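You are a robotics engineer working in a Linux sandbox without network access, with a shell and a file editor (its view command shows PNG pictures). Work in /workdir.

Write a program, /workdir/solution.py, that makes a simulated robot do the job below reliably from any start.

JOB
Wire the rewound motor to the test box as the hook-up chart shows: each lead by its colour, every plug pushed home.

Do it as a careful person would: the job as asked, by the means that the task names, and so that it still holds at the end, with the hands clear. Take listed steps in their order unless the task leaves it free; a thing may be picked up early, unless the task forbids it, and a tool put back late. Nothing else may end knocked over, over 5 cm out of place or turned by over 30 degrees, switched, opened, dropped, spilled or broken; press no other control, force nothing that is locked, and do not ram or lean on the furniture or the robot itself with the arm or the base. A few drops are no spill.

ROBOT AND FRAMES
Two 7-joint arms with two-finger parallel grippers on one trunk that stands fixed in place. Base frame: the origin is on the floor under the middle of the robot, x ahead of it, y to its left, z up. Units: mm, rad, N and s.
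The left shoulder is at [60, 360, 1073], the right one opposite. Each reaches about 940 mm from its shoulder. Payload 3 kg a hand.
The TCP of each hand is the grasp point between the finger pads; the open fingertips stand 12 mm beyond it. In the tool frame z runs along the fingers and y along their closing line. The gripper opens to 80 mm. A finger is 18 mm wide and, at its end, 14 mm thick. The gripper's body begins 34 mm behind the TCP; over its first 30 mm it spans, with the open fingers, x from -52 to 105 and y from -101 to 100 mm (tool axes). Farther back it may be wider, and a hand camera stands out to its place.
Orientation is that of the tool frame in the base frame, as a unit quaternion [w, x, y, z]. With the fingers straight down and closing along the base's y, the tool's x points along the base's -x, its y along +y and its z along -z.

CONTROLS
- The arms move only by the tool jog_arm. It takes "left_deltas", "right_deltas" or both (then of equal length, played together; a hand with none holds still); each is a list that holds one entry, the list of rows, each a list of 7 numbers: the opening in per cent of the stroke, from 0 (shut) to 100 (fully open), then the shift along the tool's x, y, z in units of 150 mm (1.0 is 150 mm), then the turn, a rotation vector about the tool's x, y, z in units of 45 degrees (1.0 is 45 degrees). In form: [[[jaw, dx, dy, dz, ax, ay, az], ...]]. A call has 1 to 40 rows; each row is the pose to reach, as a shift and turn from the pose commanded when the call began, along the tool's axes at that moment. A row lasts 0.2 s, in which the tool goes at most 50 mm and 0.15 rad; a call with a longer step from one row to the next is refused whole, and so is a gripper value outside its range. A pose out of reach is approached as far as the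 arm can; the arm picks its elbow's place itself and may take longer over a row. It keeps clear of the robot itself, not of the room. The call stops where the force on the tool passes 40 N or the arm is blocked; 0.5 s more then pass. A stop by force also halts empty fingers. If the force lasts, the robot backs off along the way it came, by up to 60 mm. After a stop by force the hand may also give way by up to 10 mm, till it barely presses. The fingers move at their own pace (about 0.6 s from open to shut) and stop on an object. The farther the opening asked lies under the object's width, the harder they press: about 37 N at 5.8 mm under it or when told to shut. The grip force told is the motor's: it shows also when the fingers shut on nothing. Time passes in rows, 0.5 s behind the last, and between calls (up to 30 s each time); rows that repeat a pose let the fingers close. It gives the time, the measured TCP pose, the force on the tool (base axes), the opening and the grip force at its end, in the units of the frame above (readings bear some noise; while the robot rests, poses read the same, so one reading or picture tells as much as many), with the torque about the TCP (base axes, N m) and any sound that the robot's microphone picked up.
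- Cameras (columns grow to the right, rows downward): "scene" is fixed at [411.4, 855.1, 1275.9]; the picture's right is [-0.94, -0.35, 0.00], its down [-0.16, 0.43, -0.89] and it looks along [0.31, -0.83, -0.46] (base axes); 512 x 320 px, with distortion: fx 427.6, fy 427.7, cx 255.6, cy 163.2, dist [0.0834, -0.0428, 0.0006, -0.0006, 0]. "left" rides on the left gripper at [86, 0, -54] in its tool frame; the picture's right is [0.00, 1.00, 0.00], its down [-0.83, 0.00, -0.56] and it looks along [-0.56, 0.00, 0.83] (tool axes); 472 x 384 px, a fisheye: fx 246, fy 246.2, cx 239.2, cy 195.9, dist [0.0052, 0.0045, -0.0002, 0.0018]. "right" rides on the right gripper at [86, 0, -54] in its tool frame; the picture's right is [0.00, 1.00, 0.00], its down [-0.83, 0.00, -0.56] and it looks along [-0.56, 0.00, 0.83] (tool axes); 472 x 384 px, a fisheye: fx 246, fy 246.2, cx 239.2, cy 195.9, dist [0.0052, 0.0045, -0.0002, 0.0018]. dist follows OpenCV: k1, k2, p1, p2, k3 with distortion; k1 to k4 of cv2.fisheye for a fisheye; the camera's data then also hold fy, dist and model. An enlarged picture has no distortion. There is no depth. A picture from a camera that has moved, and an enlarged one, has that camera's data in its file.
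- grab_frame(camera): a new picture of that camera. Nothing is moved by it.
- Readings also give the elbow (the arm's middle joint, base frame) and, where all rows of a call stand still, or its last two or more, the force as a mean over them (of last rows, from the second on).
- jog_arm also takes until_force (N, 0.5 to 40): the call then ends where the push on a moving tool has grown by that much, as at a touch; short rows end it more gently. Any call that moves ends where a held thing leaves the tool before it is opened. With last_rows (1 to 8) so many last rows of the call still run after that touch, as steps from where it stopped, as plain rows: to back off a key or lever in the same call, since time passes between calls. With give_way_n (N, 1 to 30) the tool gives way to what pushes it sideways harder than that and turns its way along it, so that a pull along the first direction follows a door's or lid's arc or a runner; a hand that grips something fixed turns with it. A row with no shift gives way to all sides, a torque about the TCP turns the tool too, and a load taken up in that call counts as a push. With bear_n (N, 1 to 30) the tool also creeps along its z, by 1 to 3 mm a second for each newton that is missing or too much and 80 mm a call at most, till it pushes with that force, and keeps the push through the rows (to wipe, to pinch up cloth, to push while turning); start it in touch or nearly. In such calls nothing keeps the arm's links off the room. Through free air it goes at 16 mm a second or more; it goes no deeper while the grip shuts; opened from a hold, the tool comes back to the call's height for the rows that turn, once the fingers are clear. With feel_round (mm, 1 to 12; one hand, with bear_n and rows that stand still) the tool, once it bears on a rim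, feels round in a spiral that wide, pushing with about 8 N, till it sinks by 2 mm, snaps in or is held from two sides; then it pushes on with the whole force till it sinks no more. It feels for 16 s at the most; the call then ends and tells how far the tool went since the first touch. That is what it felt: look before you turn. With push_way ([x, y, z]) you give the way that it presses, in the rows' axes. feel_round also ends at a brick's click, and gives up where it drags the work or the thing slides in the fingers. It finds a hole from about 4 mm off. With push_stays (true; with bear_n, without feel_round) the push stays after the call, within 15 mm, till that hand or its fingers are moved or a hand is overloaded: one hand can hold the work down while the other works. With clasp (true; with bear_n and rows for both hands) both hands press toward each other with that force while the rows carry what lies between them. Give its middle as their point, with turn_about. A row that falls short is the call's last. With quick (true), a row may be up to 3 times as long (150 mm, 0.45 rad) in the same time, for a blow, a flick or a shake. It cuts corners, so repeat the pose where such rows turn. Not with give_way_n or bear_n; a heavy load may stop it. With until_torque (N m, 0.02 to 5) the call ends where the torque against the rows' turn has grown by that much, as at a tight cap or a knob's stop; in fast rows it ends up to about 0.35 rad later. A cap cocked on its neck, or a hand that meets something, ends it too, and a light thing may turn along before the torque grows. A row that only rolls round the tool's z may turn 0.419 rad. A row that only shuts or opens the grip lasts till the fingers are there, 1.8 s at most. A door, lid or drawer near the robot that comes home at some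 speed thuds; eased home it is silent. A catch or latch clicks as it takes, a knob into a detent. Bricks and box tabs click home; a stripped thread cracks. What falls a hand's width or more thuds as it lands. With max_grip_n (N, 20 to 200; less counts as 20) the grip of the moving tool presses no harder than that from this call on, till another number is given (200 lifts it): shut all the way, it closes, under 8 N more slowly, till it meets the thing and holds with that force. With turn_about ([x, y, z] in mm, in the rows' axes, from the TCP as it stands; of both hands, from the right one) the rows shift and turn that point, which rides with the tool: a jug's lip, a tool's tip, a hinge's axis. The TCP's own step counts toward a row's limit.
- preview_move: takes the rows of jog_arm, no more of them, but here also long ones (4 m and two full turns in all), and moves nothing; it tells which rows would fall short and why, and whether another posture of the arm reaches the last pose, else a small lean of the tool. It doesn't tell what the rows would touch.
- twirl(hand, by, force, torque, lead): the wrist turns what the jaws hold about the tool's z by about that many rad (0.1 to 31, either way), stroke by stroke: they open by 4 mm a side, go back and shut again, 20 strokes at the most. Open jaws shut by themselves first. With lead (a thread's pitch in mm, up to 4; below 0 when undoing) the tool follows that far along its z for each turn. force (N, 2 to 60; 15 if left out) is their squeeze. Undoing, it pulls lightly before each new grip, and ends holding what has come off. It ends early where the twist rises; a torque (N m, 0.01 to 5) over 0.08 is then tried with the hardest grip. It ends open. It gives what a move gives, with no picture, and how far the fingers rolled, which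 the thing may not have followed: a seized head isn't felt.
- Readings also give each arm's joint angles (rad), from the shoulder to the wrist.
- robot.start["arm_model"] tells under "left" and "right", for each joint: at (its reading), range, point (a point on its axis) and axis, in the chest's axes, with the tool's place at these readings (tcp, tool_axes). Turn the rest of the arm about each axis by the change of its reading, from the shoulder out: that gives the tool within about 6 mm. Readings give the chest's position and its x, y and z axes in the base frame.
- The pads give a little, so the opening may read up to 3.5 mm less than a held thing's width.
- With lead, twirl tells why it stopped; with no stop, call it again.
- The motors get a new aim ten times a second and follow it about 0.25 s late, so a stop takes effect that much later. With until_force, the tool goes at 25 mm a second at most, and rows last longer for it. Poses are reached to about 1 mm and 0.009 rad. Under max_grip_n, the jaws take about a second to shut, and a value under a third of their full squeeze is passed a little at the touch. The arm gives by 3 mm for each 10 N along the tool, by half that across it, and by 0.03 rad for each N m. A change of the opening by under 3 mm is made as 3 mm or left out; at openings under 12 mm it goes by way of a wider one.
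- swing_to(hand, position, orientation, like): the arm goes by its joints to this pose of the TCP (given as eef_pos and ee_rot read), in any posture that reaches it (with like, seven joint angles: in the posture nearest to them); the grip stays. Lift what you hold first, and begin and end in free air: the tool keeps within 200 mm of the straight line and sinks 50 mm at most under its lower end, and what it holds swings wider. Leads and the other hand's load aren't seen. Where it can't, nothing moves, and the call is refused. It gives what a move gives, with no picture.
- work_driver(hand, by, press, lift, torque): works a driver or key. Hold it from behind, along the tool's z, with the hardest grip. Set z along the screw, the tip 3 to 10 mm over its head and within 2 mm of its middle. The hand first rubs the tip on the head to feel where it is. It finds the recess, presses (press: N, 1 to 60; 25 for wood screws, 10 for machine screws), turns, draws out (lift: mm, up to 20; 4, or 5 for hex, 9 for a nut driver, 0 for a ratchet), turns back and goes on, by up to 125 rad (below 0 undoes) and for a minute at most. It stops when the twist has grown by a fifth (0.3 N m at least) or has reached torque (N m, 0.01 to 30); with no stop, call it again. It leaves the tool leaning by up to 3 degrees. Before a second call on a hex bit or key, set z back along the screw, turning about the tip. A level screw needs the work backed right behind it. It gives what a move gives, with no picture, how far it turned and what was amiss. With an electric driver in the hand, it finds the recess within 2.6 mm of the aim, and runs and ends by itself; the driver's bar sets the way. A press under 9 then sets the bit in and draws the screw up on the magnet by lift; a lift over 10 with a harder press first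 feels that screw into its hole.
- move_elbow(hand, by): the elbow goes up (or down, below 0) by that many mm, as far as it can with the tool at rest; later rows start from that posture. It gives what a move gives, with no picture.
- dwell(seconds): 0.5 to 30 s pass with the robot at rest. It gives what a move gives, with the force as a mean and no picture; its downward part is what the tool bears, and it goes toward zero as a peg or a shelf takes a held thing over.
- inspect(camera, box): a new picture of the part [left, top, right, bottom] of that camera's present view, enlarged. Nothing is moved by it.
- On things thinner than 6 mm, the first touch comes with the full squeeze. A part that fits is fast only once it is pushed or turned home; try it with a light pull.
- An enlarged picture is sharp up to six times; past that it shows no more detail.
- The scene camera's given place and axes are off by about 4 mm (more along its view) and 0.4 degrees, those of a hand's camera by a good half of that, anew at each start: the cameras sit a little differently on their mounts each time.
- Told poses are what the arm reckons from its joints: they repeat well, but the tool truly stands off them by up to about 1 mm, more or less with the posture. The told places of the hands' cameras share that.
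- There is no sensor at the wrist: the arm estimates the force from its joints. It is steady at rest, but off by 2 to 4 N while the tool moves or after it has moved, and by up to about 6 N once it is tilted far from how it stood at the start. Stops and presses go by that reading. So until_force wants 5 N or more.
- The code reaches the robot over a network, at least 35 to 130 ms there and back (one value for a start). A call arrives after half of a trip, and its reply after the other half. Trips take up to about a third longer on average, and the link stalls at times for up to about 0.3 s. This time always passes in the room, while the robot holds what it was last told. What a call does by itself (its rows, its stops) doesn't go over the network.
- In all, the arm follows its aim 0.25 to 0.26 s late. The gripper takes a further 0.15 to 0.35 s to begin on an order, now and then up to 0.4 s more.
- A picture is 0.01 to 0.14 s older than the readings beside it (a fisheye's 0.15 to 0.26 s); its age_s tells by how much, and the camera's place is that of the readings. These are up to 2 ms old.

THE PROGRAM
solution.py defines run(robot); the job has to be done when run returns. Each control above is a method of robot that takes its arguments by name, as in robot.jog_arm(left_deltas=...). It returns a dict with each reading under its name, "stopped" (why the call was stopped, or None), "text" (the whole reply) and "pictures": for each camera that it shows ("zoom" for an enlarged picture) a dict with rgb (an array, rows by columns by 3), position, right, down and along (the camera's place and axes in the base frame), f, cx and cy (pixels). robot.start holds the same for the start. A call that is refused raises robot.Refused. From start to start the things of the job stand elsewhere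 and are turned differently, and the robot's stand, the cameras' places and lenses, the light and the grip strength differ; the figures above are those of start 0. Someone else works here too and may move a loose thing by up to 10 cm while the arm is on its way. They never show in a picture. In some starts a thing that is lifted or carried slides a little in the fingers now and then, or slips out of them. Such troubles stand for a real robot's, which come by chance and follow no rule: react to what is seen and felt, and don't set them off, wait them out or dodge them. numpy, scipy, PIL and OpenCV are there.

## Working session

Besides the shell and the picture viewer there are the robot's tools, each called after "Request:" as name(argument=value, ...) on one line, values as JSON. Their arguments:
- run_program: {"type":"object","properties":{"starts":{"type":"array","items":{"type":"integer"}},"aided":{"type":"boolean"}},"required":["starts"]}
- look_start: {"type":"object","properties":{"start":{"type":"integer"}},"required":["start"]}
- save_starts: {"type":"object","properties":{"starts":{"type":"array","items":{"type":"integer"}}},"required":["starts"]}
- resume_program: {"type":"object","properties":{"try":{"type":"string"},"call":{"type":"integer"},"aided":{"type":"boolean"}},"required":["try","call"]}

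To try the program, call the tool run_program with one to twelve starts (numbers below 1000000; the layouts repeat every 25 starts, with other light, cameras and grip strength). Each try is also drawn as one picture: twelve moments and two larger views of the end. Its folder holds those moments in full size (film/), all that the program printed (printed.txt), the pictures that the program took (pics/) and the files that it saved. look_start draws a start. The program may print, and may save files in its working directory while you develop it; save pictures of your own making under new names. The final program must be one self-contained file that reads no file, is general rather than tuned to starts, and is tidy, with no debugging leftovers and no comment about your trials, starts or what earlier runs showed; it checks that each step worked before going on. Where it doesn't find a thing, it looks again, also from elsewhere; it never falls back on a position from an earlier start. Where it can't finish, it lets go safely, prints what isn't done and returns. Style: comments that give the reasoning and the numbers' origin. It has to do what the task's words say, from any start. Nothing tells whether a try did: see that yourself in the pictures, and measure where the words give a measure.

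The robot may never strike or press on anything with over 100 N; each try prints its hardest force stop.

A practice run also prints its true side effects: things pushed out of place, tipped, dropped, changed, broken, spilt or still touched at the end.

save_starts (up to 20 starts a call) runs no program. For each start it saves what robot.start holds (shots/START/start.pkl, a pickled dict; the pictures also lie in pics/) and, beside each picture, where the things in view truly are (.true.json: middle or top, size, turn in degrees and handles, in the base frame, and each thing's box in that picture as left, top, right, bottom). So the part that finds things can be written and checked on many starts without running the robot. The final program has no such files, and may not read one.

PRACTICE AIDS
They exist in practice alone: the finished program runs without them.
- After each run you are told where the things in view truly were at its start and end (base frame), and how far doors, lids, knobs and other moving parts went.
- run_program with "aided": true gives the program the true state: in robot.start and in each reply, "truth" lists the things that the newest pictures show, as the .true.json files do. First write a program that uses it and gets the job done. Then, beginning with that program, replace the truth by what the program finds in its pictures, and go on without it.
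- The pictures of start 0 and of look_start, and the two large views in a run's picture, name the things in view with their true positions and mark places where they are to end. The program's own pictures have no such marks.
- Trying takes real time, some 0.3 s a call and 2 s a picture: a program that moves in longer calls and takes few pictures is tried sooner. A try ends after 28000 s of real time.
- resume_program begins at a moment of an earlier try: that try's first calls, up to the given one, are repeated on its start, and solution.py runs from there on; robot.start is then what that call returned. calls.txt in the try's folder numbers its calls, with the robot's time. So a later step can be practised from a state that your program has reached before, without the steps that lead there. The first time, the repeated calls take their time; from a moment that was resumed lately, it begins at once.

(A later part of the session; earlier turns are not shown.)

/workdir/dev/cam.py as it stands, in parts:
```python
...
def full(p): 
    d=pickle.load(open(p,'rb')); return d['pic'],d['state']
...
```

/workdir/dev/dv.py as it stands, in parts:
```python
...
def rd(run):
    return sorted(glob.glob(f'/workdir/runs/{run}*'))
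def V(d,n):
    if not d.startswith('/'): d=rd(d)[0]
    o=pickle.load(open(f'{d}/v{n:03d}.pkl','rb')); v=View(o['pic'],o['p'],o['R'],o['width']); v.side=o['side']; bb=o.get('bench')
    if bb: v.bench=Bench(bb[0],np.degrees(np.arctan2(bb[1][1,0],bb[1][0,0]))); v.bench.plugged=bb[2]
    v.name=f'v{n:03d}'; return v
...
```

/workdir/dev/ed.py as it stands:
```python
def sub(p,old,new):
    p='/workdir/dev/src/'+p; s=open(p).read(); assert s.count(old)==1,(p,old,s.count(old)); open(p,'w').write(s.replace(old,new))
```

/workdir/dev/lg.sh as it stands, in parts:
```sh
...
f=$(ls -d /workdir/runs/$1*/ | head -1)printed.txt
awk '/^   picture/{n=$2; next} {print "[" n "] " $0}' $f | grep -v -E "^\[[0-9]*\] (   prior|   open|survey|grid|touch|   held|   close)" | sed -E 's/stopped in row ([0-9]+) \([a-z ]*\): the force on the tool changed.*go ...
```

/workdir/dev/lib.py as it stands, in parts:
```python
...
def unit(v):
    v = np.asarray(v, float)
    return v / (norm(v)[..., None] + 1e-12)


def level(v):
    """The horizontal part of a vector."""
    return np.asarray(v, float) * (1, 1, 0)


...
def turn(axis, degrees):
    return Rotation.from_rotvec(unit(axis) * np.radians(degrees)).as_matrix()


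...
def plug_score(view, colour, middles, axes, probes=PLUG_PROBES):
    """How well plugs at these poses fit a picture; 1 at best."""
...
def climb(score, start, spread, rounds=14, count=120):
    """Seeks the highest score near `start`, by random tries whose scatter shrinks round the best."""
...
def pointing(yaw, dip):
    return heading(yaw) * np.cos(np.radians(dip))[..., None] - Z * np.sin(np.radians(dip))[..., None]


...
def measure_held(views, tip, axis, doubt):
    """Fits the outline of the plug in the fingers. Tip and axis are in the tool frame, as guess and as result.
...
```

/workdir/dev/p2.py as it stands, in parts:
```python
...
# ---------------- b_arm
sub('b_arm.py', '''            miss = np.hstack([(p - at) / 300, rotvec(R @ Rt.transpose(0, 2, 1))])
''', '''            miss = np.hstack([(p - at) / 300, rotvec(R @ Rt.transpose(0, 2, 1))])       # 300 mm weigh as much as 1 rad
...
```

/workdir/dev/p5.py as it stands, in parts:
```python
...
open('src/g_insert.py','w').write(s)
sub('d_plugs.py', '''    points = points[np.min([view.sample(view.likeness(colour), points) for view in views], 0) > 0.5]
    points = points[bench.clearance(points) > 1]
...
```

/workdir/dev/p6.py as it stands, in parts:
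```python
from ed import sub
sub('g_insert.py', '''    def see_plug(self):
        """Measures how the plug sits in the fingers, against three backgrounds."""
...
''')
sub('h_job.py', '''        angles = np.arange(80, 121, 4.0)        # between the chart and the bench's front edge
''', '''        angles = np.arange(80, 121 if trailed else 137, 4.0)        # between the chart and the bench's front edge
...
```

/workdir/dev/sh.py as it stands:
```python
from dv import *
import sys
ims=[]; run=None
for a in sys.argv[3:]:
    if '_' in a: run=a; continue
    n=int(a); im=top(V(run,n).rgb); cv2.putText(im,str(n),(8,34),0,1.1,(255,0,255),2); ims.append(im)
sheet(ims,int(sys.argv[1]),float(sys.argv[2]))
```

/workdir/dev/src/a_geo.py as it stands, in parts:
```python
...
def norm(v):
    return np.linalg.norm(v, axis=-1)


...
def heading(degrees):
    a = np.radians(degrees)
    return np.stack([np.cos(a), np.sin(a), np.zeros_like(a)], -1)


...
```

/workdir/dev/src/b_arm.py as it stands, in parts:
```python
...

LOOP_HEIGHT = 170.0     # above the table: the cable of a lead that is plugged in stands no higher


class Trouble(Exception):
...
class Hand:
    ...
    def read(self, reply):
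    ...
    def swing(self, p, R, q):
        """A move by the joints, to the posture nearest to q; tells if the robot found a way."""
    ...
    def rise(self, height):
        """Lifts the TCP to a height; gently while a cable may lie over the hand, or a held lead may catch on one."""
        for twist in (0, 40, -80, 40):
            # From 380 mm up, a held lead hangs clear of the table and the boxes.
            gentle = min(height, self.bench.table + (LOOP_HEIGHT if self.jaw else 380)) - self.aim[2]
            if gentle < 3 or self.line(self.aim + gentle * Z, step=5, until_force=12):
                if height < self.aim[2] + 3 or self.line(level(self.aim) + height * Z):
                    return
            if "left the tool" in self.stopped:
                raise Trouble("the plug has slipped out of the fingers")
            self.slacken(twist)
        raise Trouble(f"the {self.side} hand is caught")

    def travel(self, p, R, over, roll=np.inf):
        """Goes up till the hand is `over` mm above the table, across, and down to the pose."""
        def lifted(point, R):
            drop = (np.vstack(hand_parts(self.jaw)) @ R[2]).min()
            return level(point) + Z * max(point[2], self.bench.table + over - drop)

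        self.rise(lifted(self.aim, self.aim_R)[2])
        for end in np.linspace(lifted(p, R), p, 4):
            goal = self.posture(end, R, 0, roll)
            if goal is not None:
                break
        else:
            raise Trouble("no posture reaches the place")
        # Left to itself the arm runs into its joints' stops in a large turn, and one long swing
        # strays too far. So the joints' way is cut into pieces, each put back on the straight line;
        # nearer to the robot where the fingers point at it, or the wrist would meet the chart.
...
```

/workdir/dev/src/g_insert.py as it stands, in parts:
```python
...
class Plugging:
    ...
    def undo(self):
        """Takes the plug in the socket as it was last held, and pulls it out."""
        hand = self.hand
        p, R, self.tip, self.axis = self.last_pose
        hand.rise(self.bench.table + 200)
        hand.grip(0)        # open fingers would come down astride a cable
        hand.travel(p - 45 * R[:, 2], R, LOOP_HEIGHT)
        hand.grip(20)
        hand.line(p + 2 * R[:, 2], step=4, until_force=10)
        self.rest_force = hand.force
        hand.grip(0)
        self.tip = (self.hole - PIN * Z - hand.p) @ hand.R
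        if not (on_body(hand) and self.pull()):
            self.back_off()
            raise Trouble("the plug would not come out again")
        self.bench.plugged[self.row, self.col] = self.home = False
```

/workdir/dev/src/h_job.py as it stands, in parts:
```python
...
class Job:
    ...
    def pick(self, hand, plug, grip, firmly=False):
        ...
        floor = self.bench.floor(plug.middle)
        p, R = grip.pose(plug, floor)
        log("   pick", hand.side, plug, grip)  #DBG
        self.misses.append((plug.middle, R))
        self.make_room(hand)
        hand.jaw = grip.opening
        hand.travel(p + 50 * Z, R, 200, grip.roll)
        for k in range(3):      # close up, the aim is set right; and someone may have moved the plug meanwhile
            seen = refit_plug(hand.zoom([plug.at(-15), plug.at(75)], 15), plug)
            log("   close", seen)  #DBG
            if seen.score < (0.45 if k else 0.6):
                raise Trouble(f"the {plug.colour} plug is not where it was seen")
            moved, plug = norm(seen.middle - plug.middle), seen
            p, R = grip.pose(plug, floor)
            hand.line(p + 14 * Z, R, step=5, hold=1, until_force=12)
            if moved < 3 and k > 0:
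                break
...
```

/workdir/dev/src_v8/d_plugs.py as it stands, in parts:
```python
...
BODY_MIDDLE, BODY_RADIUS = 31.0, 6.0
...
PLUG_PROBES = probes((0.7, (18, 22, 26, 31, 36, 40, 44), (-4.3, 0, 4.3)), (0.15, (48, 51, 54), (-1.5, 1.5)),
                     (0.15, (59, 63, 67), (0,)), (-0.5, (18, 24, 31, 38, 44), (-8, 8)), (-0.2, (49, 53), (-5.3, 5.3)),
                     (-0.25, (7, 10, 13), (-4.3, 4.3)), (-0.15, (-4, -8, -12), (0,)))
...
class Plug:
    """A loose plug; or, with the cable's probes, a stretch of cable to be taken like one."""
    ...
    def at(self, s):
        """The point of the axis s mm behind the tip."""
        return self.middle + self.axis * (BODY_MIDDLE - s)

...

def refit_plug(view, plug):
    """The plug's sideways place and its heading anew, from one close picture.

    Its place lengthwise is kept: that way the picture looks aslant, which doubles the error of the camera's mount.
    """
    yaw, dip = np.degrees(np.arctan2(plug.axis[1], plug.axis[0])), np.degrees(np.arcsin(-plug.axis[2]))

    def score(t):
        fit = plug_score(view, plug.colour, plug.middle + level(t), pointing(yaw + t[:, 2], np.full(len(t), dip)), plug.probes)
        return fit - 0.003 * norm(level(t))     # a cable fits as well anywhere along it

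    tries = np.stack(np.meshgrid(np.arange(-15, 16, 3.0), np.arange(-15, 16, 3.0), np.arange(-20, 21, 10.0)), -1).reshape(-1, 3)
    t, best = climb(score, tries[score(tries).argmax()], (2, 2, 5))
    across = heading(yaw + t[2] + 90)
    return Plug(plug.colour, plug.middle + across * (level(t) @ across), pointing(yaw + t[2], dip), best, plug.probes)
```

Request:
resume_program(try="048_start154", call=319)

```text
start 154: the program ran to its end; ended at 997 s after 241 calls; force stops 3, the hardest at 66 N; side effects: none; picture: runs/059_start154/film.png
truly, at the start (base frame, mm): red test lead middle [677.0, 349.0, 724.0]; red plug middle [608.0, 272.0, 726.0], turned 154.0 degrees; red plug middle [646.0, 247.0, 726.0], turned 147.0 degrees; blue test lead middle [595.0, -289.0, 722.0]; blue plug middle [611.0, -185.0, 726.0], turned -21.0 degrees; blue plug middle [652.0, -201.0, 726.0], turned 103.0 degrees; yellow test lead middle [703.0, 346.0, 724.0]; yellow plug middle [719.0, 244.0, 726.0], turned 17.0 degrees; yellow plug middle [759.0, 255.0, 726.0], turned 23.0 degrees; black test lead middle [740.0, -337.0, 723.0]; black plug middle [703.0, -238.0, 726.0], turned 179.0 degrees; black plug middle [746.0, -232.0, 726.0], turned 17.0 degrees; green test lead middle [822.0, 326.0, 722.0]; green plug middle [812.0, 221.0, 726.0], turned 12.0 degrees; green plug middle [855.0, 226.0, 726.0], turned -180.0 degrees; white test lead middle [812.0, -381.0, 723.0]
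truly, at the end (base frame, mm): red test lead middle [855.0, 103.0, 755.0]; red plug middle [772.0, 215.0, 726.0], turned 40.0 degrees; red plug middle [812.0, 60.0, 772.0], turned 167.0 degrees; blue test lead middle [595.0, -289.0, 722.0]; blue plug middle [611.0, -185.0, 726.0], turned -21.0 degrees; blue plug middle [652.0, -201.0, 726.0], turned 103.0 degrees; yellow test lead middle [762.0, 31.0, 789.0]; yellow plug middle [812.0, -20.0, 772.0], turned 171.0 degrees; yellow plug middle [697.0, 20.0, 772.0], turned -135.0 degrees; black test lead middle [777.0, -34.0, 846.0]; black plug middle [812.0, 20.0, 772.0], turned 14.0 degrees; black plug middle [697.0, -20.0, 772.0], turned -176.0 degrees; green test lead middle [822.0, 326.0, 722.0]; green plug middle [812.0, 221.0, 726.0], turned 13.0 degrees; green plug middle [855.0, 226.0, 726.0], turned -180.0 degrees; white test lead middle [748.0, -88.0, 798.0]
 [ 0.03 -0.27  0.21  0.13 -0.02  0.  ] q 3.07 tip [-36.28  -2.25   1.8 ]
   hole touch [-0.39 -0.05 -0.97] tip moved [ 0.28  0.29 -0.03] tilt [ 0.  0. -1.] reach 38.3
   poke 0.0 0 [-0.    0.12 -4.06] [0.1 1.  3.6]
   steepen 0
With the white lead, FAKE; looking again.
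   press -12 0 [-1.69 -0.8  -7.9 ] [-0.1 -0.4  0.9] 11.1
   press -17 1 [-3.3  -1.35  2.5 ] [-1.8 -1.4  2. ] 11.1
   press -21 2 [-5.84 -2.95 16.8 ] [-2.  -0.3  0.9] 11.1
===== white 0 True
   picture 30 right t 907.0
   picture 31 right t 908.6
search white [ 697.34 -228.78  724.2 ] [<white [ 706.5 -222.8  734. ] yaw -152 dip 0 s 0.91>]
   pick right <white [ 706.5 -222.8  734. ] yaw -152 dip 0 s 0.91> <grip -90 skew 0 open 26>
   picture 32 right t 920.1
   close <white [ 704.4 -219.   734. ] yaw -151 dip 0 s 0.88>
   picture 33 right t 922.6
   close <white [ 704.6 -219.5  734. ] yaw -153 dip 0 s 0.82>
   gripped 11.3 z -2.37 [ 0.13  0.87  0.09  1.67 -0.12  0.6  -3.33]
   prior [-38.25   0.     0.72] [-1.  0.  0.]
   picture 34 right t 940.5
   picture 35 right t 942.1
   picture 36 right t 943.9
   held [ -1.49   2.37  -1.56 -11.52  -0.2    0.  ] q 1.87 tip [-36.03  -2.28   9.36]
   picture 37 right t 946.9
   socket [ 2.35 -5.42  4.28] clear 0.72
   stopped right [ 690.5 -104.6  797.1] stopped in row 14 (right hand): the force on the tool changed by as much as was asked; the commanded pose now lies on the row's line, as far along as the tool got [0.5 4.4 5.5]
   picture 38 right t 951.3
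   held [-0.09 -0.08  0.26 -0.05  0.12  0.01] q 2.95 tip [-35.99  -2.25   9.12]
   hole touch [-0.59 -0.14 -2.45] tip moved [0.23 0.03 0.09] tilt [-0. -0. -1.] reach 38.9
   poke 0.0 0 [ 0.64 -0.24 -4.09] [-2.6 -2.6  2. ]
   steepen 0
   press 14 0 [  0.38  -0.09 -10.48] [-1.2 -2.6 11. ] 11.3
   press 18 0 [  0.08  -0.19 -11.67] [ 0.6 -0.8 18. ] 11.3
   press 20 1 [  0.18  -0.09 -12.18] [-1.9 -1.6 19.1] 11.3
    heard: snap
   press 22 2 [ -0.02  -0.13 -15.77] [-4.2 -2.4 14.9] 11.1
   press 24 3 [ -0.63  -0.09 -16.16] [-4.4 -2.2 26.4] 11.1
   DATA right 0 sized [ -1.22  -0.23 -18.61] touch [ -0.63  -0.09 -16.16] leap 4.1
   picture 39 right t 995.1
   picture 40 right t 996.7
check [ 1.    1.   -0.08  0.08  1.    0.07  1.   -0.34 -0.15 -0.51 -0.1   1.  ] [ 1.    1.   -0.25  0.13  1.    0.09  0.97 -0.44 -0.13 -0.48  0.14  0.9 ] [0, 0]
Not done: the red lead in test socket 1, the green lead in test socket 5, the green lead in motor socket 1, the blue lead in test socket 2, the blue lead in motor socket 6.
```

```bash
cd /workdir/dev && sed 's/(right hand): the force on the tool//; s/the commanded pose.*got//; s/(the readings.*one//; s/  */ /g' ../runs/059_start154/printed.txt | grep -v "picture\|miss\|held\|socket\|prior\|close\|press 1\|press 2" | head -26 | cut -c1-140
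```

```text
 stopped right [805.6 -66.6 803. ] stopped in row 14 changed by as much as was asked; [1.5 0.8 2.7]
 hole touch [-1.39 0.04 -0.67] tip moved [-0.21 -0.21 -0.09] tilt [ 0.03 -0. -1. ] reach 44.8
 poke 0.0 0 [-0.44 -0.07 -4.19] [-2.11 0.94 4.7 ]
 steepen 9.58
FAKE
 press -12 0 [-1.57 -1.69 -8.01] [-1.38 -2.17 -2.9 ] 11.8
 press -17 1 [-2.94 -1.05 0.99] [-0.26 -1.07 -1.9 ] 11.8
 press -21 2 [-5.53 -0.9 12.29] [ 2.02 0.04 -1.6 ] 11.8
 stopped right [799.4 -85.3 847.4] stopped in row 9 changed by as much as was asked; [-3.9 5.8 0.1]
With the white lead, a cable is caught between the fingers; looking again.
 stopped right [801.8 -87.8 792.4] stopped in row 14 changed by as much as was asked; [0. 3.7 1.4]
===== white 1 False
 stopped right [ 789. -101.1 905.5] stopped passed its limit at 66 N [-0.9 5.9 -8.3]
With the white lead, the right arm was stopped on its way; looking again.
===== white 1 False
 stopped right [775.5 -91.2 909.9] stopped passed its limit at 50 N [ 1.5 9.3 -7.9]
With the white lead, the right arm was stopped on its way; looking again.
===== white 1 False
 stopped right [ 776.2 -107.3 927.6] stopped passed its limit at 55 N [ 1. 0.1 -0.1]
With the white lead, the right arm was stopped on its way; looking again.
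===== white 1 False
search white [ 760. -245. 724.] [<white [ 748.2 -202.2 724.2] yaw -137 dip -0 s 0.93>]
 move to <white [ 754.1 -283. 724.2] yaw -90 dip -0 s 1.00>
 pick right <white [ 748.2 -202.2 724.2] yaw -137 dip -0 s 0.93> <grip 90 skew 0 open 26>
 gripped 11.1 z -0.1 [ 0.25 0.99 -0.03 1.45 0.04 0.7 -0.55]
===== white 1 False
```

```bash
cd /workdir/dev && python3 - <<'E'
from ed import sub
sub('b_arm.py', '''stands no higher
''', '''stands no higher
TAUT_HEIGHT = 240.0     # by this height it is taut, if it hangs on a finger
''')
sub('b_arm.py', "(LOOP_HEIGHT if self.jaw else 380)", "(TAUT_HEIGHT if self.jaw else 380)")
sub('b_arm.py', '''        self.rise(lifted(self.aim, self.aim_R)[2])
''', '''        # Open fingers may carry a loop along; that is to show in the gentle rise, and not in a fast swing.
        self.rise(max(lifted(self.aim, self.aim_R)[2], self.bench.table + TAUT_HEIGHT * (self.jaw > 0)))
''')
sub('g_insert.py', "hand.rise(self.bench.table + 200)", "hand.rise(self.bench.table + TAUT_HEIGHT)")
E
python3 build.py e19.py
```

```text
1784 lines
```

Request:
resume_program(try="048_start154", call=319)

```text
start 154: the program ran to its end; ended at 1989 s after 817 calls; force stops 2, the hardest at 57 N; side effects: none; picture: runs/060_start154/film.png
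truly, at the start (base frame, mm): red test lead middle [677.0, 349.0, 724.0]; red plug middle [608.0, 272.0, 726.0], turned 154.0 degrees; red plug middle [646.0, 247.0, 726.0], turned 147.0 degrees; blue test lead middle [595.0, -289.0, 722.0]; blue plug middle [611.0, -185.0, 726.0], turned -21.0 degrees; blue plug middle [652.0, -201.0, 726.0], turned 103.0 degrees; yellow test lead middle [703.0, 346.0, 724.0]; yellow plug middle [719.0, 244.0, 726.0], turned 17.0 degrees; yellow plug middle [759.0, 255.0, 726.0], turned 23.0 degrees; black test lead middle [740.0, -337.0, 723.0]; black plug middle [703.0, -238.0, 726.0], turned 179.0 degrees; black plug middle [746.0, -232.0, 726.0], turned 17.0 degrees; green test lead middle [822.0, 326.0, 722.0]; green plug middle [812.0, 221.0, 726.0], turned 12.0 degrees; green plug middle [855.0, 226.0, 726.0], turned -180.0 degrees; white test lead middle [812.0, -381.0, 723.0]
truly, at the end (base frame, mm): red test lead middle [855.0, 103.0, 755.0]; red plug middle [772.0, 215.0, 726.0], turned 40.0 degrees; red plug middle [812.0, 60.0, 772.0], turned 167.0 degrees; blue test lead middle [595.0, -289.0, 722.0]; blue plug middle [611.0, -185.0, 726.0], turned -21.0 degrees; blue plug middle [652.0, -201.0, 726.0], turned 142.0 degrees; yellow test lead middle [764.0, 34.0, 793.0]; yellow plug middle [812.0, -20.0, 772.0], turned 171.0 degrees; yellow plug middle [697.0, 20.0, 772.0], turned -135.0 degrees; black test lead middle [778.0, -26.0, 853.0]; black plug middle [812.0, 20.0, 772.0], turned 16.0 degrees; black plug middle [697.0, -20.0, 772.0], turned -174.0 degrees; green test lead middle [822.0, 326.0, 722.0]; green plug middle [812.0, 221.0, 726.0], turned 13.0 degrees; green plug middle [855.0, 226.0, 726.0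], turned -180.0 degrees; white test lead middle [728.0, -137.0, 761.0]
 -2.65  -2.4 ]
   hole touch [-0.83 -0.11 -2.07] tip moved [ 0.74 -0.01  0.67] tilt [ 0. -0. -1.] reach 36.7
    miss [ 0.05 -0.34 -0.21] [ 3.9  1.4 10.1]
    miss [-1.   -0.64 -0.31] [ 2.6  2.  10.2]
    miss [ 1.45 -0.34 -0.21] [ 3.7  2.6 11.3]
    miss [-2.35 -0.39 -0.21] [3.4 0.9 9.1]
    miss [ 2.65 -0.49 -0.31] [ 2.7  0.4 11.4]
    miss [-2.95 -0.44 -0.31] [ 3.   0.8 11.1]
    miss [-4.4  -0.04 -0.31] [2.  0.2 9.7]
    miss [ 3.5  -0.49 -0.51] [ 2.9  0.1 10.7]
    miss [-0.35  0.41 -0.51] [ 3.6  2.5 11.5]
    miss [ 0.95 -1.39 -0.31] [ 3.3  2.5 10.2]
    miss [-0.25 -1.54 -0.31] [ 3.9  0.3 10.3]
    miss [ 1.35  0.81 -0.21] [ 2.8  1.3 10.9]
   picture 134 right t 1931.9
   picture 135 right t 1933.5
   picture 136 right t 1935.3
   held [ 1.63 -0.19 -1.09 10.26 -0.01 -0.  ] q 2.73 tip [-36.19  -2.25  -7.69]
   picture 137 right t 1938.0
   socket [ 3.13 -5.26  2.77] clear 0.42
   picture 138 right t 1940.2
   socket [ 3.16 -5.17  2.88] clear 0.29
   picture 139 right t 1941.6
   socket [ 3.26 -5.76  2.96] clear 0.3
   picture 140 right t 1943.8
   socket [-13.71  -5.97   3.08] clear 0.08
   stopped right [ 691.8 -103.7  820.8] stopped in row 2 (right hand): the force on the tool passed its limit at 45 N (the readings are from after the stop); the commanded pose is now the measured one [2.5 3.5 5.6]
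   stopped right [ 692.  -103.8  820.8] stopped in row 4 (right hand): the force on the tool changed by as much as was asked; the commanded pose now lies on the row's line, as far along as the tool got [0.9 3.5 5.9]
   picture 141 right t 1946.6
   held [ 1.3   0.19 -1.93 -0.06  0.1   0.  ] q 3.12 tip [-37.9   -2.57  -6.07]
   hole touch [ 2.98  0.32 21.55] tip moved [-1.96 -0.33 -1.3 ] tilt [-0. -0. -1.] reach 62.6
With the white lead, the plug has shifted so far in the fingers that the hand would meet a box; looking again.
   stopped right [ 691.2 -214.2  737.6] stopped in row 6 (right hand): the force on the tool changed by as much as was asked; the commanded pose now lies on the row's line, as far along as the tool got [2.6 2.3 0.8]
   picture 142 right t 1987.2
   picture 143 right t 1988.8
check [ 1.    1.   -0.07  0.09  1.    1.    1.   -0.34 -0.03 -0.47 -0.14  0.47] [ 1.    1.   -0.24  0.15  1.    1.    0.97 -0.45 -0.06 -0.48  0.09  0.96] [0, 0]
Not done: the red lead in test socket 1, the green lead in test socket 5, the green lead in motor socket 1, the blue lead in test socket 2, the blue lead in motor socket 6, the white lead in test socket 6.
```

```bash
cd /workdir/dev && sed 's/(right hand): the force on the tool//; s/the commanded pose.*got//; s/(the readings.*one//; s/  */ /g' ../runs/060_start154/printed.txt | awk '/picture/{n=$2;next} /miss/{m++;next} /socket \[/{s=s" "$NF;next} /prior|close|press|changed by|steepen|trailed|rest </{next} {if(m)printf "(%d misses) ",m; if(s!="")printf "(clear%s) ",s; m=0;s=""; print n":"$0}' | sed 's/tip moved.*reach/reach/; s/ dip -\?0//' | cut -c1-130 | grep -v "held \[ \?-\?[01]\.[0-9]* -\?0\.[0-9]* -\?[01]\.[0-9]* -\?0\." | sed -n 1,90p
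```

```text
3: held [ 0.39 -2.06 5.54 0.71 -0.05 0. ] q 4.59 tip [25.81 -2.08 32.8 ]
5: hole touch [-1.48 0.04 -0.73] reach 44.7
(1 misses) 5: poke -1.15 0 [-1.01 -0.12 -3.51] [-3.42 -0.41 3.1 ]
5:FAKE
5:With the white lead, a cable is caught between the fingers; looking again.
5:===== white 1 False
7:search white [ 760. -245. 724.] [<white [ 746.5 -198.7 724.2] yaw -149 s 0.93>]
7: move to <white [ 754.1 -253. 724.2] yaw 90 s 1.00>
7: pick right <white [ 746.5 -198.7 724.2] yaw -149 s 0.93> <grip -90 skew 0 open 26>
9: gripped 11.3 z 0.1 [ 0.13 0.99 0.13 1.46 -0.16 0.7 -3.38]
9:===== white 1 False
11:search white [ 754.14 -253.05 724.2 ] [<white [ 752.4 -249.8 724.2] yaw 108 s 0.93>, <white [ 821. -229.9 724.2] yaw -171 dip -
11: pick right <white [ 752.4 -249.8 724.2] yaw 108 s 0.93> <grip 44 skew 0 open 26>
13: gripped 10.9 z 0.04 [-0.06 1.18 0.04 1.12 0.75 1.27 0.83]
16: held [ 1.11 -2.12 5.28 -0.19 0.04 0. ] q 5.28 tip [26.31 -2.09 34.39]
18: hole touch [-1.44 0.03 -0.76] reach 46.2
18: poke 0.0 0 [ 0.18 -0.26 -4.3 ] [1.34 1.44 4.6 ]
18: heard: snap
18: DATA right 1 sized [ 0.57 -0.41 -16.51] touch [ 2. -0.43 -15.74] leap 6.88
18:===== white 0 False
20:search white [ 735.53 -213.97 724.2 ] [<white [ 737.1 -268.8 724.2] yaw -47 s 0.94>]
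20: ready right (<white [ 737.1 -268.8 724.2] yaw -47 s 0.94>, <grip -90 skew 15 open 31>)
20:===== white 0 True
22:search white [ 737.06 -268.83 724.2 ] [<white [ 736.9 -267.4 724.2] yaw -47 s 0.94>]
22: pick right <white [ 736.9 -267.4 724.2] yaw -47 s 0.94> <grip -90 skew 15 open 31>
24: gripped 11.3 z 0.1 [ 0.8 1.16 -0.8 1.54 1.01 0.89 0.2 ]
27: held [-0.1 2.63 4.41 1.53 0.18 0. ] q 3.03 tip [-38.18 -2.74 2.22]
29: hole touch [-0.77 -0.11 -1.92] reach 39.3
29: poke 0.0 0 [ 0.21 0.11 -4.34] [-3. -0.5 3.9]
29:With the white lead, FAKE; looking again.
29:===== white 0 True
31:search white [ 686.05 -220.58 724.2 ] [<white [ 692.8 -218.8 737.4] yaw -149 s 0.90>]
31: pick right <white [ 692.8 -218.8 737.4] yaw -149 s 0.90> <grip -90 skew 0 open 26>
33: gripped 11.3 z -1.51 [ 0.14 0.83 0.09 1.74 -0.13 0.57 -3.4 ]
36: held [ 2.58 2.59 6.09 -0.93 0.41 0. ] q 1.32 tip [-40.6 -2.86 -4.01]
38: hole touch [-2.76 -0.42 -8.8 ] reach 36.3
(12 misses) 41: held [ 1.27 0.15 -0.71 1.53 -0.67 -0. ] q 1.52 tip [-42.73 -1.62 -4.96]
43: hole touch [ -2.92 -0.7 -10.1 ] reach 35.8
48: hole touch [-2.95 -0.56 -9.85] reach 35.5
(12 misses) 48:With the white lead, the plug did not go into its socket; looking again.
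48:===== white 0 True
50:search white [ 721.51 -242.73 724.2 ] [<white [ 727.8 -229.7 736.7] yaw -147 s 0.90>]
50: pick right <white [ 727.8 -229.7 736.7] yaw -147 s 0.90> <grip -90 skew 0 open 26>
52: gripped 11.3 z -1.28 [-0.04 0.94 0.28 1.58 -0.37 0.67 -3.27]
55: held [-1.27 2.6 1.75 2.85 -0.05 -0. ] q 1.74 tip [-37.72 -2.55 -1.96]
57: hole touch [-1.83 -0.28 -4.59] reach 36.5
(12 misses) 60: held [ 1.2 -0.3 -0.04 11.07 0.08 -0. ] q 2.58 tip [-37.72 -2.11 -8.74]
(clear 0.34 0.22 0.14 0.08) 64:With the white lead, something covers the socket; looking again.
64:===== white 0 True
66:search white [ 686.05 -220.58 724.2 ] [<white [ 691.4 -211.1 737.5] yaw -163 s 0.91>]
66: pick right <white [ 691.4 -211.1 737.5] yaw -163 s 0.91> <grip -90 skew 0 open 26>
68: gripped 10.9 z -1.37 [ 0.21 0.84 0.02 1.73 -0.04 0.58 -3.14]
71: held [ 0.83 2.66 -0.12 0.19 0.11 -0. ] q 1.91 tip [-38.96 -2.73 1.68]
73: hole touch [-1.71 -0.23 -4.62] reach 36.9
(12 misses) 76: held [ 1.48 -0. -0.38 2.48 0.13 -0. ] q 2.58 tip [-39.48 -2.34 0.05]
78: hole touch [-2.61 -0.34 -6.42] reach 35.8
(12 misses) 81: held [ 0.29 -0.2 0.72 2.8 -0.39 -0. ] q 2.31 tip [-39.19 -2.87 -2.68]
(clear 0.63) 83: held [ 1.59 0.04 -2.14 -0.1 -0.4 -0. ] q 3.35 tip [-41. -2.74 -0.64]
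83: hole touch [-2.98 -0.36 -9.79] reach 34.1
(12 misses) 83:With the white lead, the plug did not go into its socket; looking again.
83:===== white 0 True
85:search white [ 721.51 -242.73 724.2 ] [<white [ 726.9 -226.6 738.3] yaw -154 s 0.90>]
85: pick right <white [ 726.9 -226.6 738.3] yaw -154 s 0.90> <grip -90 skew 0 open 26>
87: gripped 11.3 z -1.29 [ 0.12 0.91 0.09 1.58 -0.11 0.65 -3.29]
90: held [-1.84 2.3 1.06 3.34 -0.08 -0. ] q 1.69 tip [-37.1 -2.22 -1.47]
92: hole touch [-1.72 -0.24 -4.15] reach 35.6
(12 misses) 95: held [ 1.02 0.39 0.32 7.28 0.42 -0. ] q 2.61 tip [-36.93 -2.62 -6.58]
(clear 0.44 0.33 0.35 0.07) 99: stopped right [691.7 -98.3 817.6] stopped in row 2 passed its limit at 57 N [1.5 2.5 3.3]
100: hole touch [-2.98 -0.35 -6.33] reach 33.0
100:With the white lead, the plug has shifted so far in the fingers that the hand would meet a box; looking again.
100:===== white 0 True
102:search white [ 686.05 -220.58 724.2 ] [<white [ 690.6 -214.6 736.2] yaw -154 s 0.91>]
102: pick right <white [ 690.6 -214.6 736.2] yaw -154 s 0.91> <grip -90 skew 0 open 26>
104: gripped 10.9 z -1.36 [ 0.18 0.84 0.05 1.74 -0.07 0.56 -3.3 ]
107: held [-0.51 2.69 0.98 3.1 0.52 -0. ] q 1.53 tip [-38.8 -3.01 -1.44]
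109: hole touch [-1.7 -0.24 -4.17] reach 37.1
(12 misses) 112: held [ 1.54 0.08 -1.65 -1.93 0.24 -0. ] q 2.71 tip [-39.71 -3.17 1.17]
114: hole touch [-2.16 -0.24 -5.42] reach 37.3
(12 misses) 117: held [-0.14 -0.11 -0.44 -4.99 -0.19 0. ] q 2.92 tip [-39.15 -2.8 4.53]
119: hole touch [-1.62 -0.2 -4.84] reach 38.7
(12 misses) 119:With the white lead, the plug did not go into its socket; looking again.
119:===== white 0 True
121:search white [ 721.51 -242.73 724.2 ] [<white [ 726.9 -229.7 735.8] yaw -148 s 0.91>]
121: pick right <white [ 726.9 -229.7 735.8] yaw -148 s 0.91> <grip -90 skew 0 open 26>
123: gripped 10.9 z -1.11 [-0.03 0.94 0.27 1.58 -0.35 0.67 -3.28]
126: held [-2.29 2.5 1.06 3.22 -0.21 0. ] q 1.85 tip [-36.54 -2.36 -1.29]
128: hole touch [-0.59 -0.09 -1.45] reach 36.5
(12 misses) 131: held [ 1.37 -0.02 -0.7 -1.2 0.74 -0. ] q 2.75 tip [-36.06 -2.65 -1.69]
133: hole touch [-0.83 -0.11 -2.07] reach 36.7
(12 misses) 136: held [ 1.63 -0.19 -1.09 10.26 -0.01 -0. ] q 2.73 tip [-36.19 -2.25 -7.69]
```

```bash
cd /workdir/dev && python3 sh.py 6 0.45 060_start154 27 29 31 32 33 36 38 52 55 57 60 61 71 73 92 95 96 100
```

```text
(no output)
```

View /workdir/dev/m1.png

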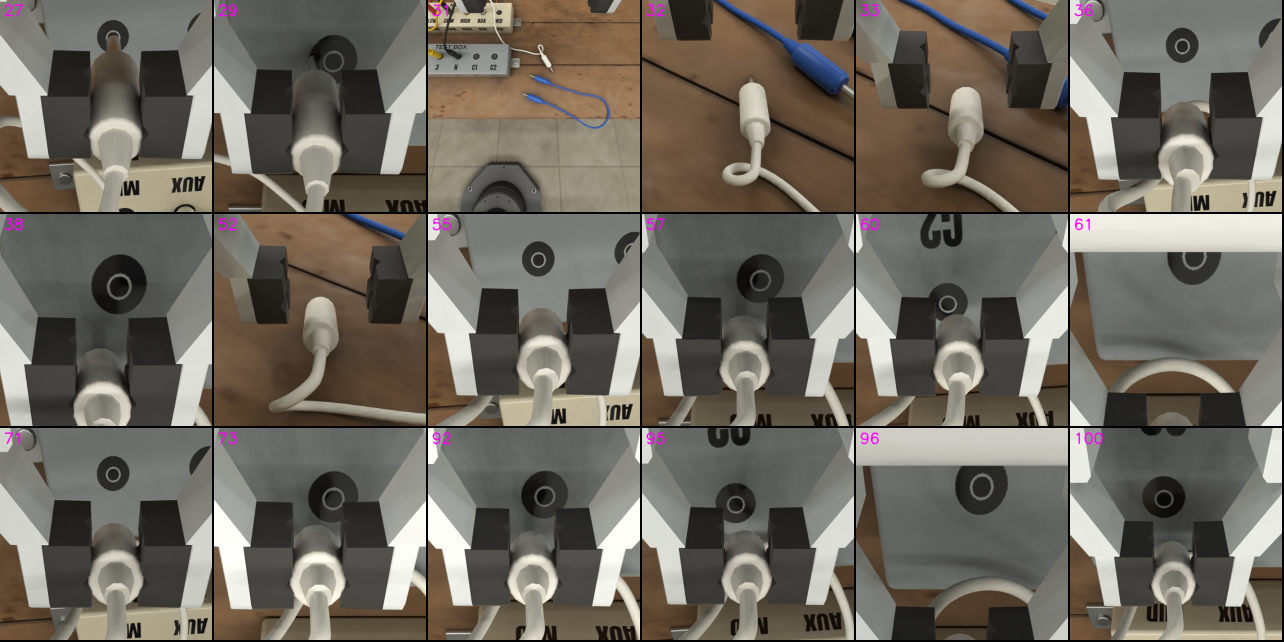

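```bash
cd /workdir/dev && cat > t32.py <<'E'
from dv import *
import lib,re,sys
num=lambda s:[float(x) for x in re.findall(r'-?\d+\.?\d*',s)]
def cases(run):
    n=0;out=[];row=None;first=False
    for l in open(rd(run)[0]+'/printed.txt'):
        s=l.strip()
        if s.startswith('====='): col,row=s.split()[1],int(s.split()[2])
        if s.startswith('picture'): n=int(s.split()[1])
        if s.startswith('prior'): tip,axis=np.array(num(s)[:3]),unit(num(s)[3:]); first=True
        if s.startswith('held') and first:
            first=False
            if row==0: out.append((run,col,n,tip,axis))
    return out
if __name__=='__main__':
    L=[]; lib.log=lambda *a:L.append(a)
    for run,col,n,tip,axis in cases('060')+cases('059')[1:]+cases('048_start60')[:2]:
        vs=[V(run,k) for k in (n-2,n-1,n)]
        print(run,n,end=': ')
        for t0 in (8,0,-8,-16,-24,-32,-40):
            a=turn(Y,-t0)@axis
            measure_held(vs,tip+36*(a-axis),a,(3.5,1.2,2.5,2.0,1.0)); t=L[-1][1]
            print(f"{t0+t[3]:.0f}({t[0]:.0f},{t[2]:.0f}) q{L[-1][3]:.1f}",end=' | ')
        print()
E
python3 t32.py
```

```text
060 27: 4(3,2) q2.5 | 2(-0,4) q3.0 | -2(-5,7) q2.3 | -15(-0,2) q1.9 | -24(5,-7) q1.8 | -31(1,-3) q1.8 | -40(10,3) q2.0 | 
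060 36: 8(1,1) q1.5 | -1(3,6) q1.3 | -8(-1,-6) q1.6 | -15(-5,-3) q2.2 | -31(-10,-5) q2.3 | -34(5,-2) q2.0 | -40(2,7) q2.3 | 
060 55: 9(-1,3) q1.9 | 1(-1,1) q1.7 | -15(3,-3) q1.9 | -15(2,-2) q2.4 | -29(-5,-4) q2.3 | -37(-2,-6) q2.3 | -40(2,4) q2.7 | 
060 71: 9(-0,2) q1.9 | 0(1,-0) q1.9 | -15(3,-3) q2.0 | -15(3,-2) q2.6 | -29(-4,-4) q2.7 | -32(1,-3) q2.4 | -40(-5,3) q2.7 | 
060 90: 9(-1,1) q1.8 | 3(-2,2) q1.6 | -13(-5,-2) q1.6 | -18(-0,-2) q2.2 | -29(-7,-4) q2.6 | -30(2,-3) q1.8 | -40(2,5) q2.8 | 
060 107: 11(0,1) q1.7 | 0(1,-0) q1.6 | -14(2,-3) q2.1 | -14(2,-2) q2.3 | -29(-4,-4) q2.6 | -33(-0,-3) q2.1 | -41(1,5) q2.9 | 
060 126: 5(-1,-0) q1.7 | 3(-2,1) q1.7 | -14(-0,-3) q2.1 | -14(-1,-2) q2.4 | -31(1,-5) q2.5 | -30(1,-6) q1.9 | -40(1,6) q3.0 | 
059 36: 7(-0,-1) q1.5 | 0(-2,0) q1.4 | -11(-1,-2) q2.1 | -12(-2,-1) q2.1 | -30(-8,-5) q2.5 | -32(12,-6) q1.6 | -39(4,6) q2.8 | 
048_start60 42: 7(-4,3) q2.2 | -1(15,-5) q2.4 | -10(2,5) q2.7 | -15(1,-3) q2.4 | -26(-12,2) q2.6 | -28(15,1) q2.7 | -41(-3,-4) q2.4 | 
048_start60 68: 8(3,1) q2.1 | -0(3,4) q2.7 | -6(4,5) q2.9 | -19(2,-3) q1.8 | -25(5,-2) q2.3 | -30(4,1) q2.4 | -39(-0,4) q1.9 | 
```

```bash
cd /workdir/dev && cat > t33.py <<'E'
from dv import *
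import lib,re,sys,os
from multiprocessing import Pool
num=lambda s:[float(x) for x in re.findall(r'-?\d+\.?\d*',s)]
def cases(d):
    n=0;out=[];row=None;cur=None
    for l in open(d+'/printed.txt'):
        s=l.strip()
        if s.startswith('====='): col,row=s.split()[1],int(s.split()[2])
        if s.startswith('picture'): n=int(s.split()[1])
        if s.startswith('pick'):
            a=num(s); cur=dict(d=d,col=col,row=row,scan=n,plug=a[:5],grip=a[6],close=[],held=[],touch=[],miss=0); out.append(cur)
        if cur is None: continue
        if s.startswith('close'): cur['close'].append((n,num(s)))
        if s.startswith('held'): cur['held'].append(num(s))
        if s.startswith('hole touch'): cur['touch'].append(num(s)[2])
        if s.startswith('miss'): cur['miss']+=1
    return [c for c in out if c['held'] and c['touch']]
def dipfit(view,colour,a):
    res=[]
    for dip in (-8,0,8,16,24,32,40):
        def score(t):
            return plug_score(view,colour,np.array(a[:3])+level(t),pointing(a[3]+t[:,2],np.full(len(t),float(dip))))
        res.append(climb(score,(0,0,0),(3,3,4),8,60)[1])
    return np.array(res)
def one(c):
    r=[dipfit(V(c['d'],n),c['col'],a) for n,a in c['close'][:2]]
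    D=np.array((-8,0,8,16,24,32,40))
    h=c['held'][0]
    return f"{c['d'][-12:]} {c['scan']} {c['col'][:3]} z{c['plug'][2]:.0f} dip "+" ".join(f"{D[x.argmax()]}(+{x.max()-x[1]:.2f})" for x in r)+f" tow {h[2]:.0f} tilt {h[3]:.0f} q {h[6]:.1f} touch {c['touch'][0]:.0f} miss {c['miss']}", max(x[2:].max()-x[1] for x in r), c['miss']
if __name__=='__main__':
    C=[c for r in ('045','048','059','060') for d in rd(r) for c in cases(d) if c['grip']==-90]
    out=Pool(4).map(one,C)
    print(len(out),np.percentile([o[1] for o in out],[10,50,75,90]))
    for s,g,m in out:
        if g>0.003 or m>3: print(s)
E
nproc; time python3 t33.py
```

```text
2
69 [-0.04 -0.    0.01  0.1 ]
/045_start55 101 gre z725 dip 8(+0.01) 0(+0.00) tow 1 tilt 2 q 4.1 touch -2 miss 0
/045_start60 44 yel z725 dip 8(+0.03) 0(+0.00) tow -1 tilt 1 q 4.2 touch -3 miss 0
/045_start60 115 gre z725 dip 8(+0.01) 0(+0.00) tow 1 tilt -0 q 4.0 touch 2 miss 0
/045_start60 133 red z725 dip 8(+0.01) 0(+0.00) tow -1 tilt 1 q 4.3 touch -3 miss 0
/045_start84 91 bla z724 dip 8(+0.01) 0(+0.00) tow 1 tilt 1 q 4.0 touch -2 miss 0
048_start126 122 gre z725 dip 8(+0.02) 0(+0.00) tow 4 tilt 2 q 3.2 touch -1 miss 0
048_start154 157 whi z724 dip -8(+0.03) 16(+0.18) tow 4 tilt 0 q 2.6 touch -3 miss 0
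048_start158 131 blu z725 dip 8(+0.00) 0(+0.00) tow 1 tilt 2 q 3.5 touch -3 miss 2
048_start161 46 bla z725 dip 8(+0.01) 0(+0.00) tow 0 tilt 1 q 3.4 touch -2 miss 0
048_start161 134 gre z725 dip 8(+0.04) 8(+0.04) tow -5 tilt 1 q 3.2 touch -1 miss 0
048_start161 152 red z725 dip 8(+0.02) 8(+0.03) tow -5 tilt 1 q 3.7 touch -3 miss 0
/048_start57 123 gre z725 dip 8(+0.00) 0(+0.00) tow 1 tilt -1 q 3.3 touch 0 miss 0
/048_start60 37 yel z725 dip 8(+0.04) 8(+0.05) tow 1 tilt -2 q 2.4 touch -9 miss 9
/048_start60 63 bla z725 dip 8(+0.02) 8(+0.01) tow 4 tilt -5 q 2.8 touch -3 miss 0
/048_start60 129 gre z725 dip 8(+0.01) 8(+0.00) tow 1 tilt -0 q 4.2 touch 0 miss 0
/048_start60 147 red z725 dip 8(+0.01) 0(+0.00) tow -1 tilt 1 q 4.1 touch -3 miss 0
059_start154 31 whi z734 dip 16(+0.04) 16(+0.09) tow -2 tilt -12 q 1.9 touch -2 miss 0
060_start154 31 whi z737 dip 16(+0.10) 16(+0.13) tow 6 tilt -1 q 1.3 touch -9 miss 36
060_start154 50 whi z737 dip 24(+0.11) 16(+0.16) tow 2 tilt 3 q 1.7 touch -5 miss 12
060_start154 66 whi z738 dip 24(+0.09) 16(+0.11) tow -0 tilt 0 q 1.9 touch -5 miss 36
060_start154 85 whi z738 dip 24(+0.13) 16(+0.12) tow 1 tilt 3 q 1.7 touch -4 miss 12
060_start154 102 whi z736 dip 24(+0.06) 16(+0.11) tow 1 tilt 3 q 1.5 touch -4 miss 36
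060_start154 121 whi z736 dip 16(+0.08) 16(+0.12) tow 1 tilt 3 q 1.9 touch -1 miss 24
real	0m3.807s
user	0m6.376s
sys	0m0.853s
```

```bash
cd /workdir/dev && python3 - <<'E'
from ed import sub
d='d_plugs.py'
s=open('src/'+d).read()
i=s.index('def refit_plug')
s=s[:i]+'''def refit_plug(view, plug, floor):
    """The plug's sideways place and its direction anew, from one close picture.

    Its place lengthwise is kept: that way the picture looks aslant, which doubles the error of the camera's mount.
    But the slant shows if the plug rests on its pin, with its tail held up by the cable: then it looks shorter.
    """
    yaw, dip = np.degrees(np.arctan2(plug.axis[1], plug.axis[0])), np.degrees(np.arcsin(-plug.axis[2]))
    steepest = max(dip, 35 * (plug.probes is PLUG_PROBES))

    def axes(t):
        return pointing(yaw + t[:, 2], np.clip(dip + t[:, 3], min(dip, 0), steepest))

    def score(t):       # a cable fits as well anywhere along it, and a plug's length is seen only to a few per cent
        fit = plug_score(view, plug.colour, plug.middle + level(t[:, :3]), axes(t), plug.probes)
        return fit - 0.003 * norm(t[:, :2]) - 0.001 * np.abs(t[:, 3]) - 0.03 * np.tanh(np.abs(dip + t[:, 3]) / 4)

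    shifts = np.arange(-15, 16, 3.0)
    tries = np.stack(np.meshgrid(shifts, shifts, np.arange(-20, 21, 10.0), 0), -1).reshape(-1, 4)
    start = tries[score(tries).argmax()]
    t, best = max((climb(score, start + (0, 0, 0, more), (2, 2, 5, 2)) for more in (0, 16)), key=lambda found: found[1])
    across, axis = heading(yaw + t[2] + 90), axes(t[None])[0]
    middle = plug.middle + across * (t[:2] @ across[:2])
    middle[2] = max(middle[2], floor + BODY_RADIUS - 15 * axis[2], floor + 2 - BODY_MIDDLE * axis[2]) if steepest else middle[2]
    return Plug(plug.colour, middle, axis, best, plug.probes)
'''
open('src/'+d,'w').write(s)
sub('h_job.py', "plug.at(75)], 15), plug)", "plug.at(75)], 15), plug, floor)")
E
python3 build.py; cat > t34.py <<'E'
from t33 import *
def one(c):
    a=c['plug']; plug=Plug(c['col'],np.array(a[:3]),pointing(np.array(a[3]),np.array(a[4])))
    r=[]
    for n,old in c['close']:
        v=V(c['d'],n); plug=refit_plug(v,plug,v.bench.table)
        r.append((np.degrees(np.arcsin(-plug.axis[2])),plug.score,old[5],norm(plug.middle-old[:3])))
    h=c['held'][0]
    return f"{c['d'][-12:]} {c['scan']} {c['col'][:3]} g{c['grip']:.0f} z{a[2]:.0f} d{a[4]:.0f} "+" ".join("dip %.0f s %.2f/%.2f mv %.1f;"%x for x in r)+f" tow {h[2]:.0f} tilt {h[3]:.0f} miss {c['miss']}", r
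if __name__=='__main__':
    C=[c for r in ('045','048','059','060') for d in rd(r) for c in cases(d)]
    out=Pool(2).map(one,C)
    print(len(out),np.percentile([o[1][-1][3] for o in out],[50,90,99]))
    for s,r in out:
        if max(abs(x[0]) for x in r)>1 or r[-1][3]>1: print(s)
E
time python3 t34.py
```

```text
1773 lines
137 [0.05 0.08 2.77]
048_start154 157 whi g-90 z724 d-0 dip -0 s 0.82/0.82 mv 0.0; dip 19 s 0.72/0.57 mv 6.2; dip 30 s 0.72/0.64 mv 12.8; tow 4 tilt 0 miss 0
048_start161 134 gre g-90 z725 d-0 dip 10 s 0.92/0.92 mv 2.7; dip 10 s 0.89/0.89 mv 2.7; tow -5 tilt 1 miss 0
/048_start60 37 yel g-90 z725 d-0 dip 10 s 0.91/0.91 mv 2.6; dip 11 s 0.89/0.85 mv 2.8; tow 1 tilt -2 miss 9
059_start154 31 whi g-90 z734 d0 dip 0 s 0.88/0.88 mv 0.0; dip 16 s 0.87/0.82 mv 0.0; tow -2 tilt -12 miss 0
060_start154 31 whi g-90 z737 d0 dip 20 s 0.87/0.81 mv 0.1; dip 18 s 0.88/0.77 mv 0.1; tow 6 tilt -1 miss 36
060_start154 50 whi g-90 z737 d0 dip 21 s 0.89/0.82 mv 0.1; dip 19 s 0.87/0.71 mv 0.3; tow 2 tilt 3 miss 12
060_start154 66 whi g-90 z738 d0 dip 21 s 0.86/0.81 mv 0.1; dip 19 s 0.84/0.73 mv 0.2; tow -0 tilt 0 miss 36
060_start154 85 whi g-90 z738 d0 dip 23 s 0.85/0.78 mv 0.0; dip 20 s 0.85/0.72 mv 0.3; tow 1 tilt 3 miss 12
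060_start154 102 whi g-90 z736 d0 dip 19 s 0.90/0.86 mv 0.1; dip 17 s 0.86/0.76 mv 0.2; tow 1 tilt 3 miss 36
060_start154 121 whi g-90 z736 d0 dip 20 s 0.86/0.82 mv 0.1; dip 17 s 0.88/0.79 mv 0.1; tow 1 tilt 3 miss 24
real	0m8.265s
user	0m14.101s
sys	0m1.561s
```

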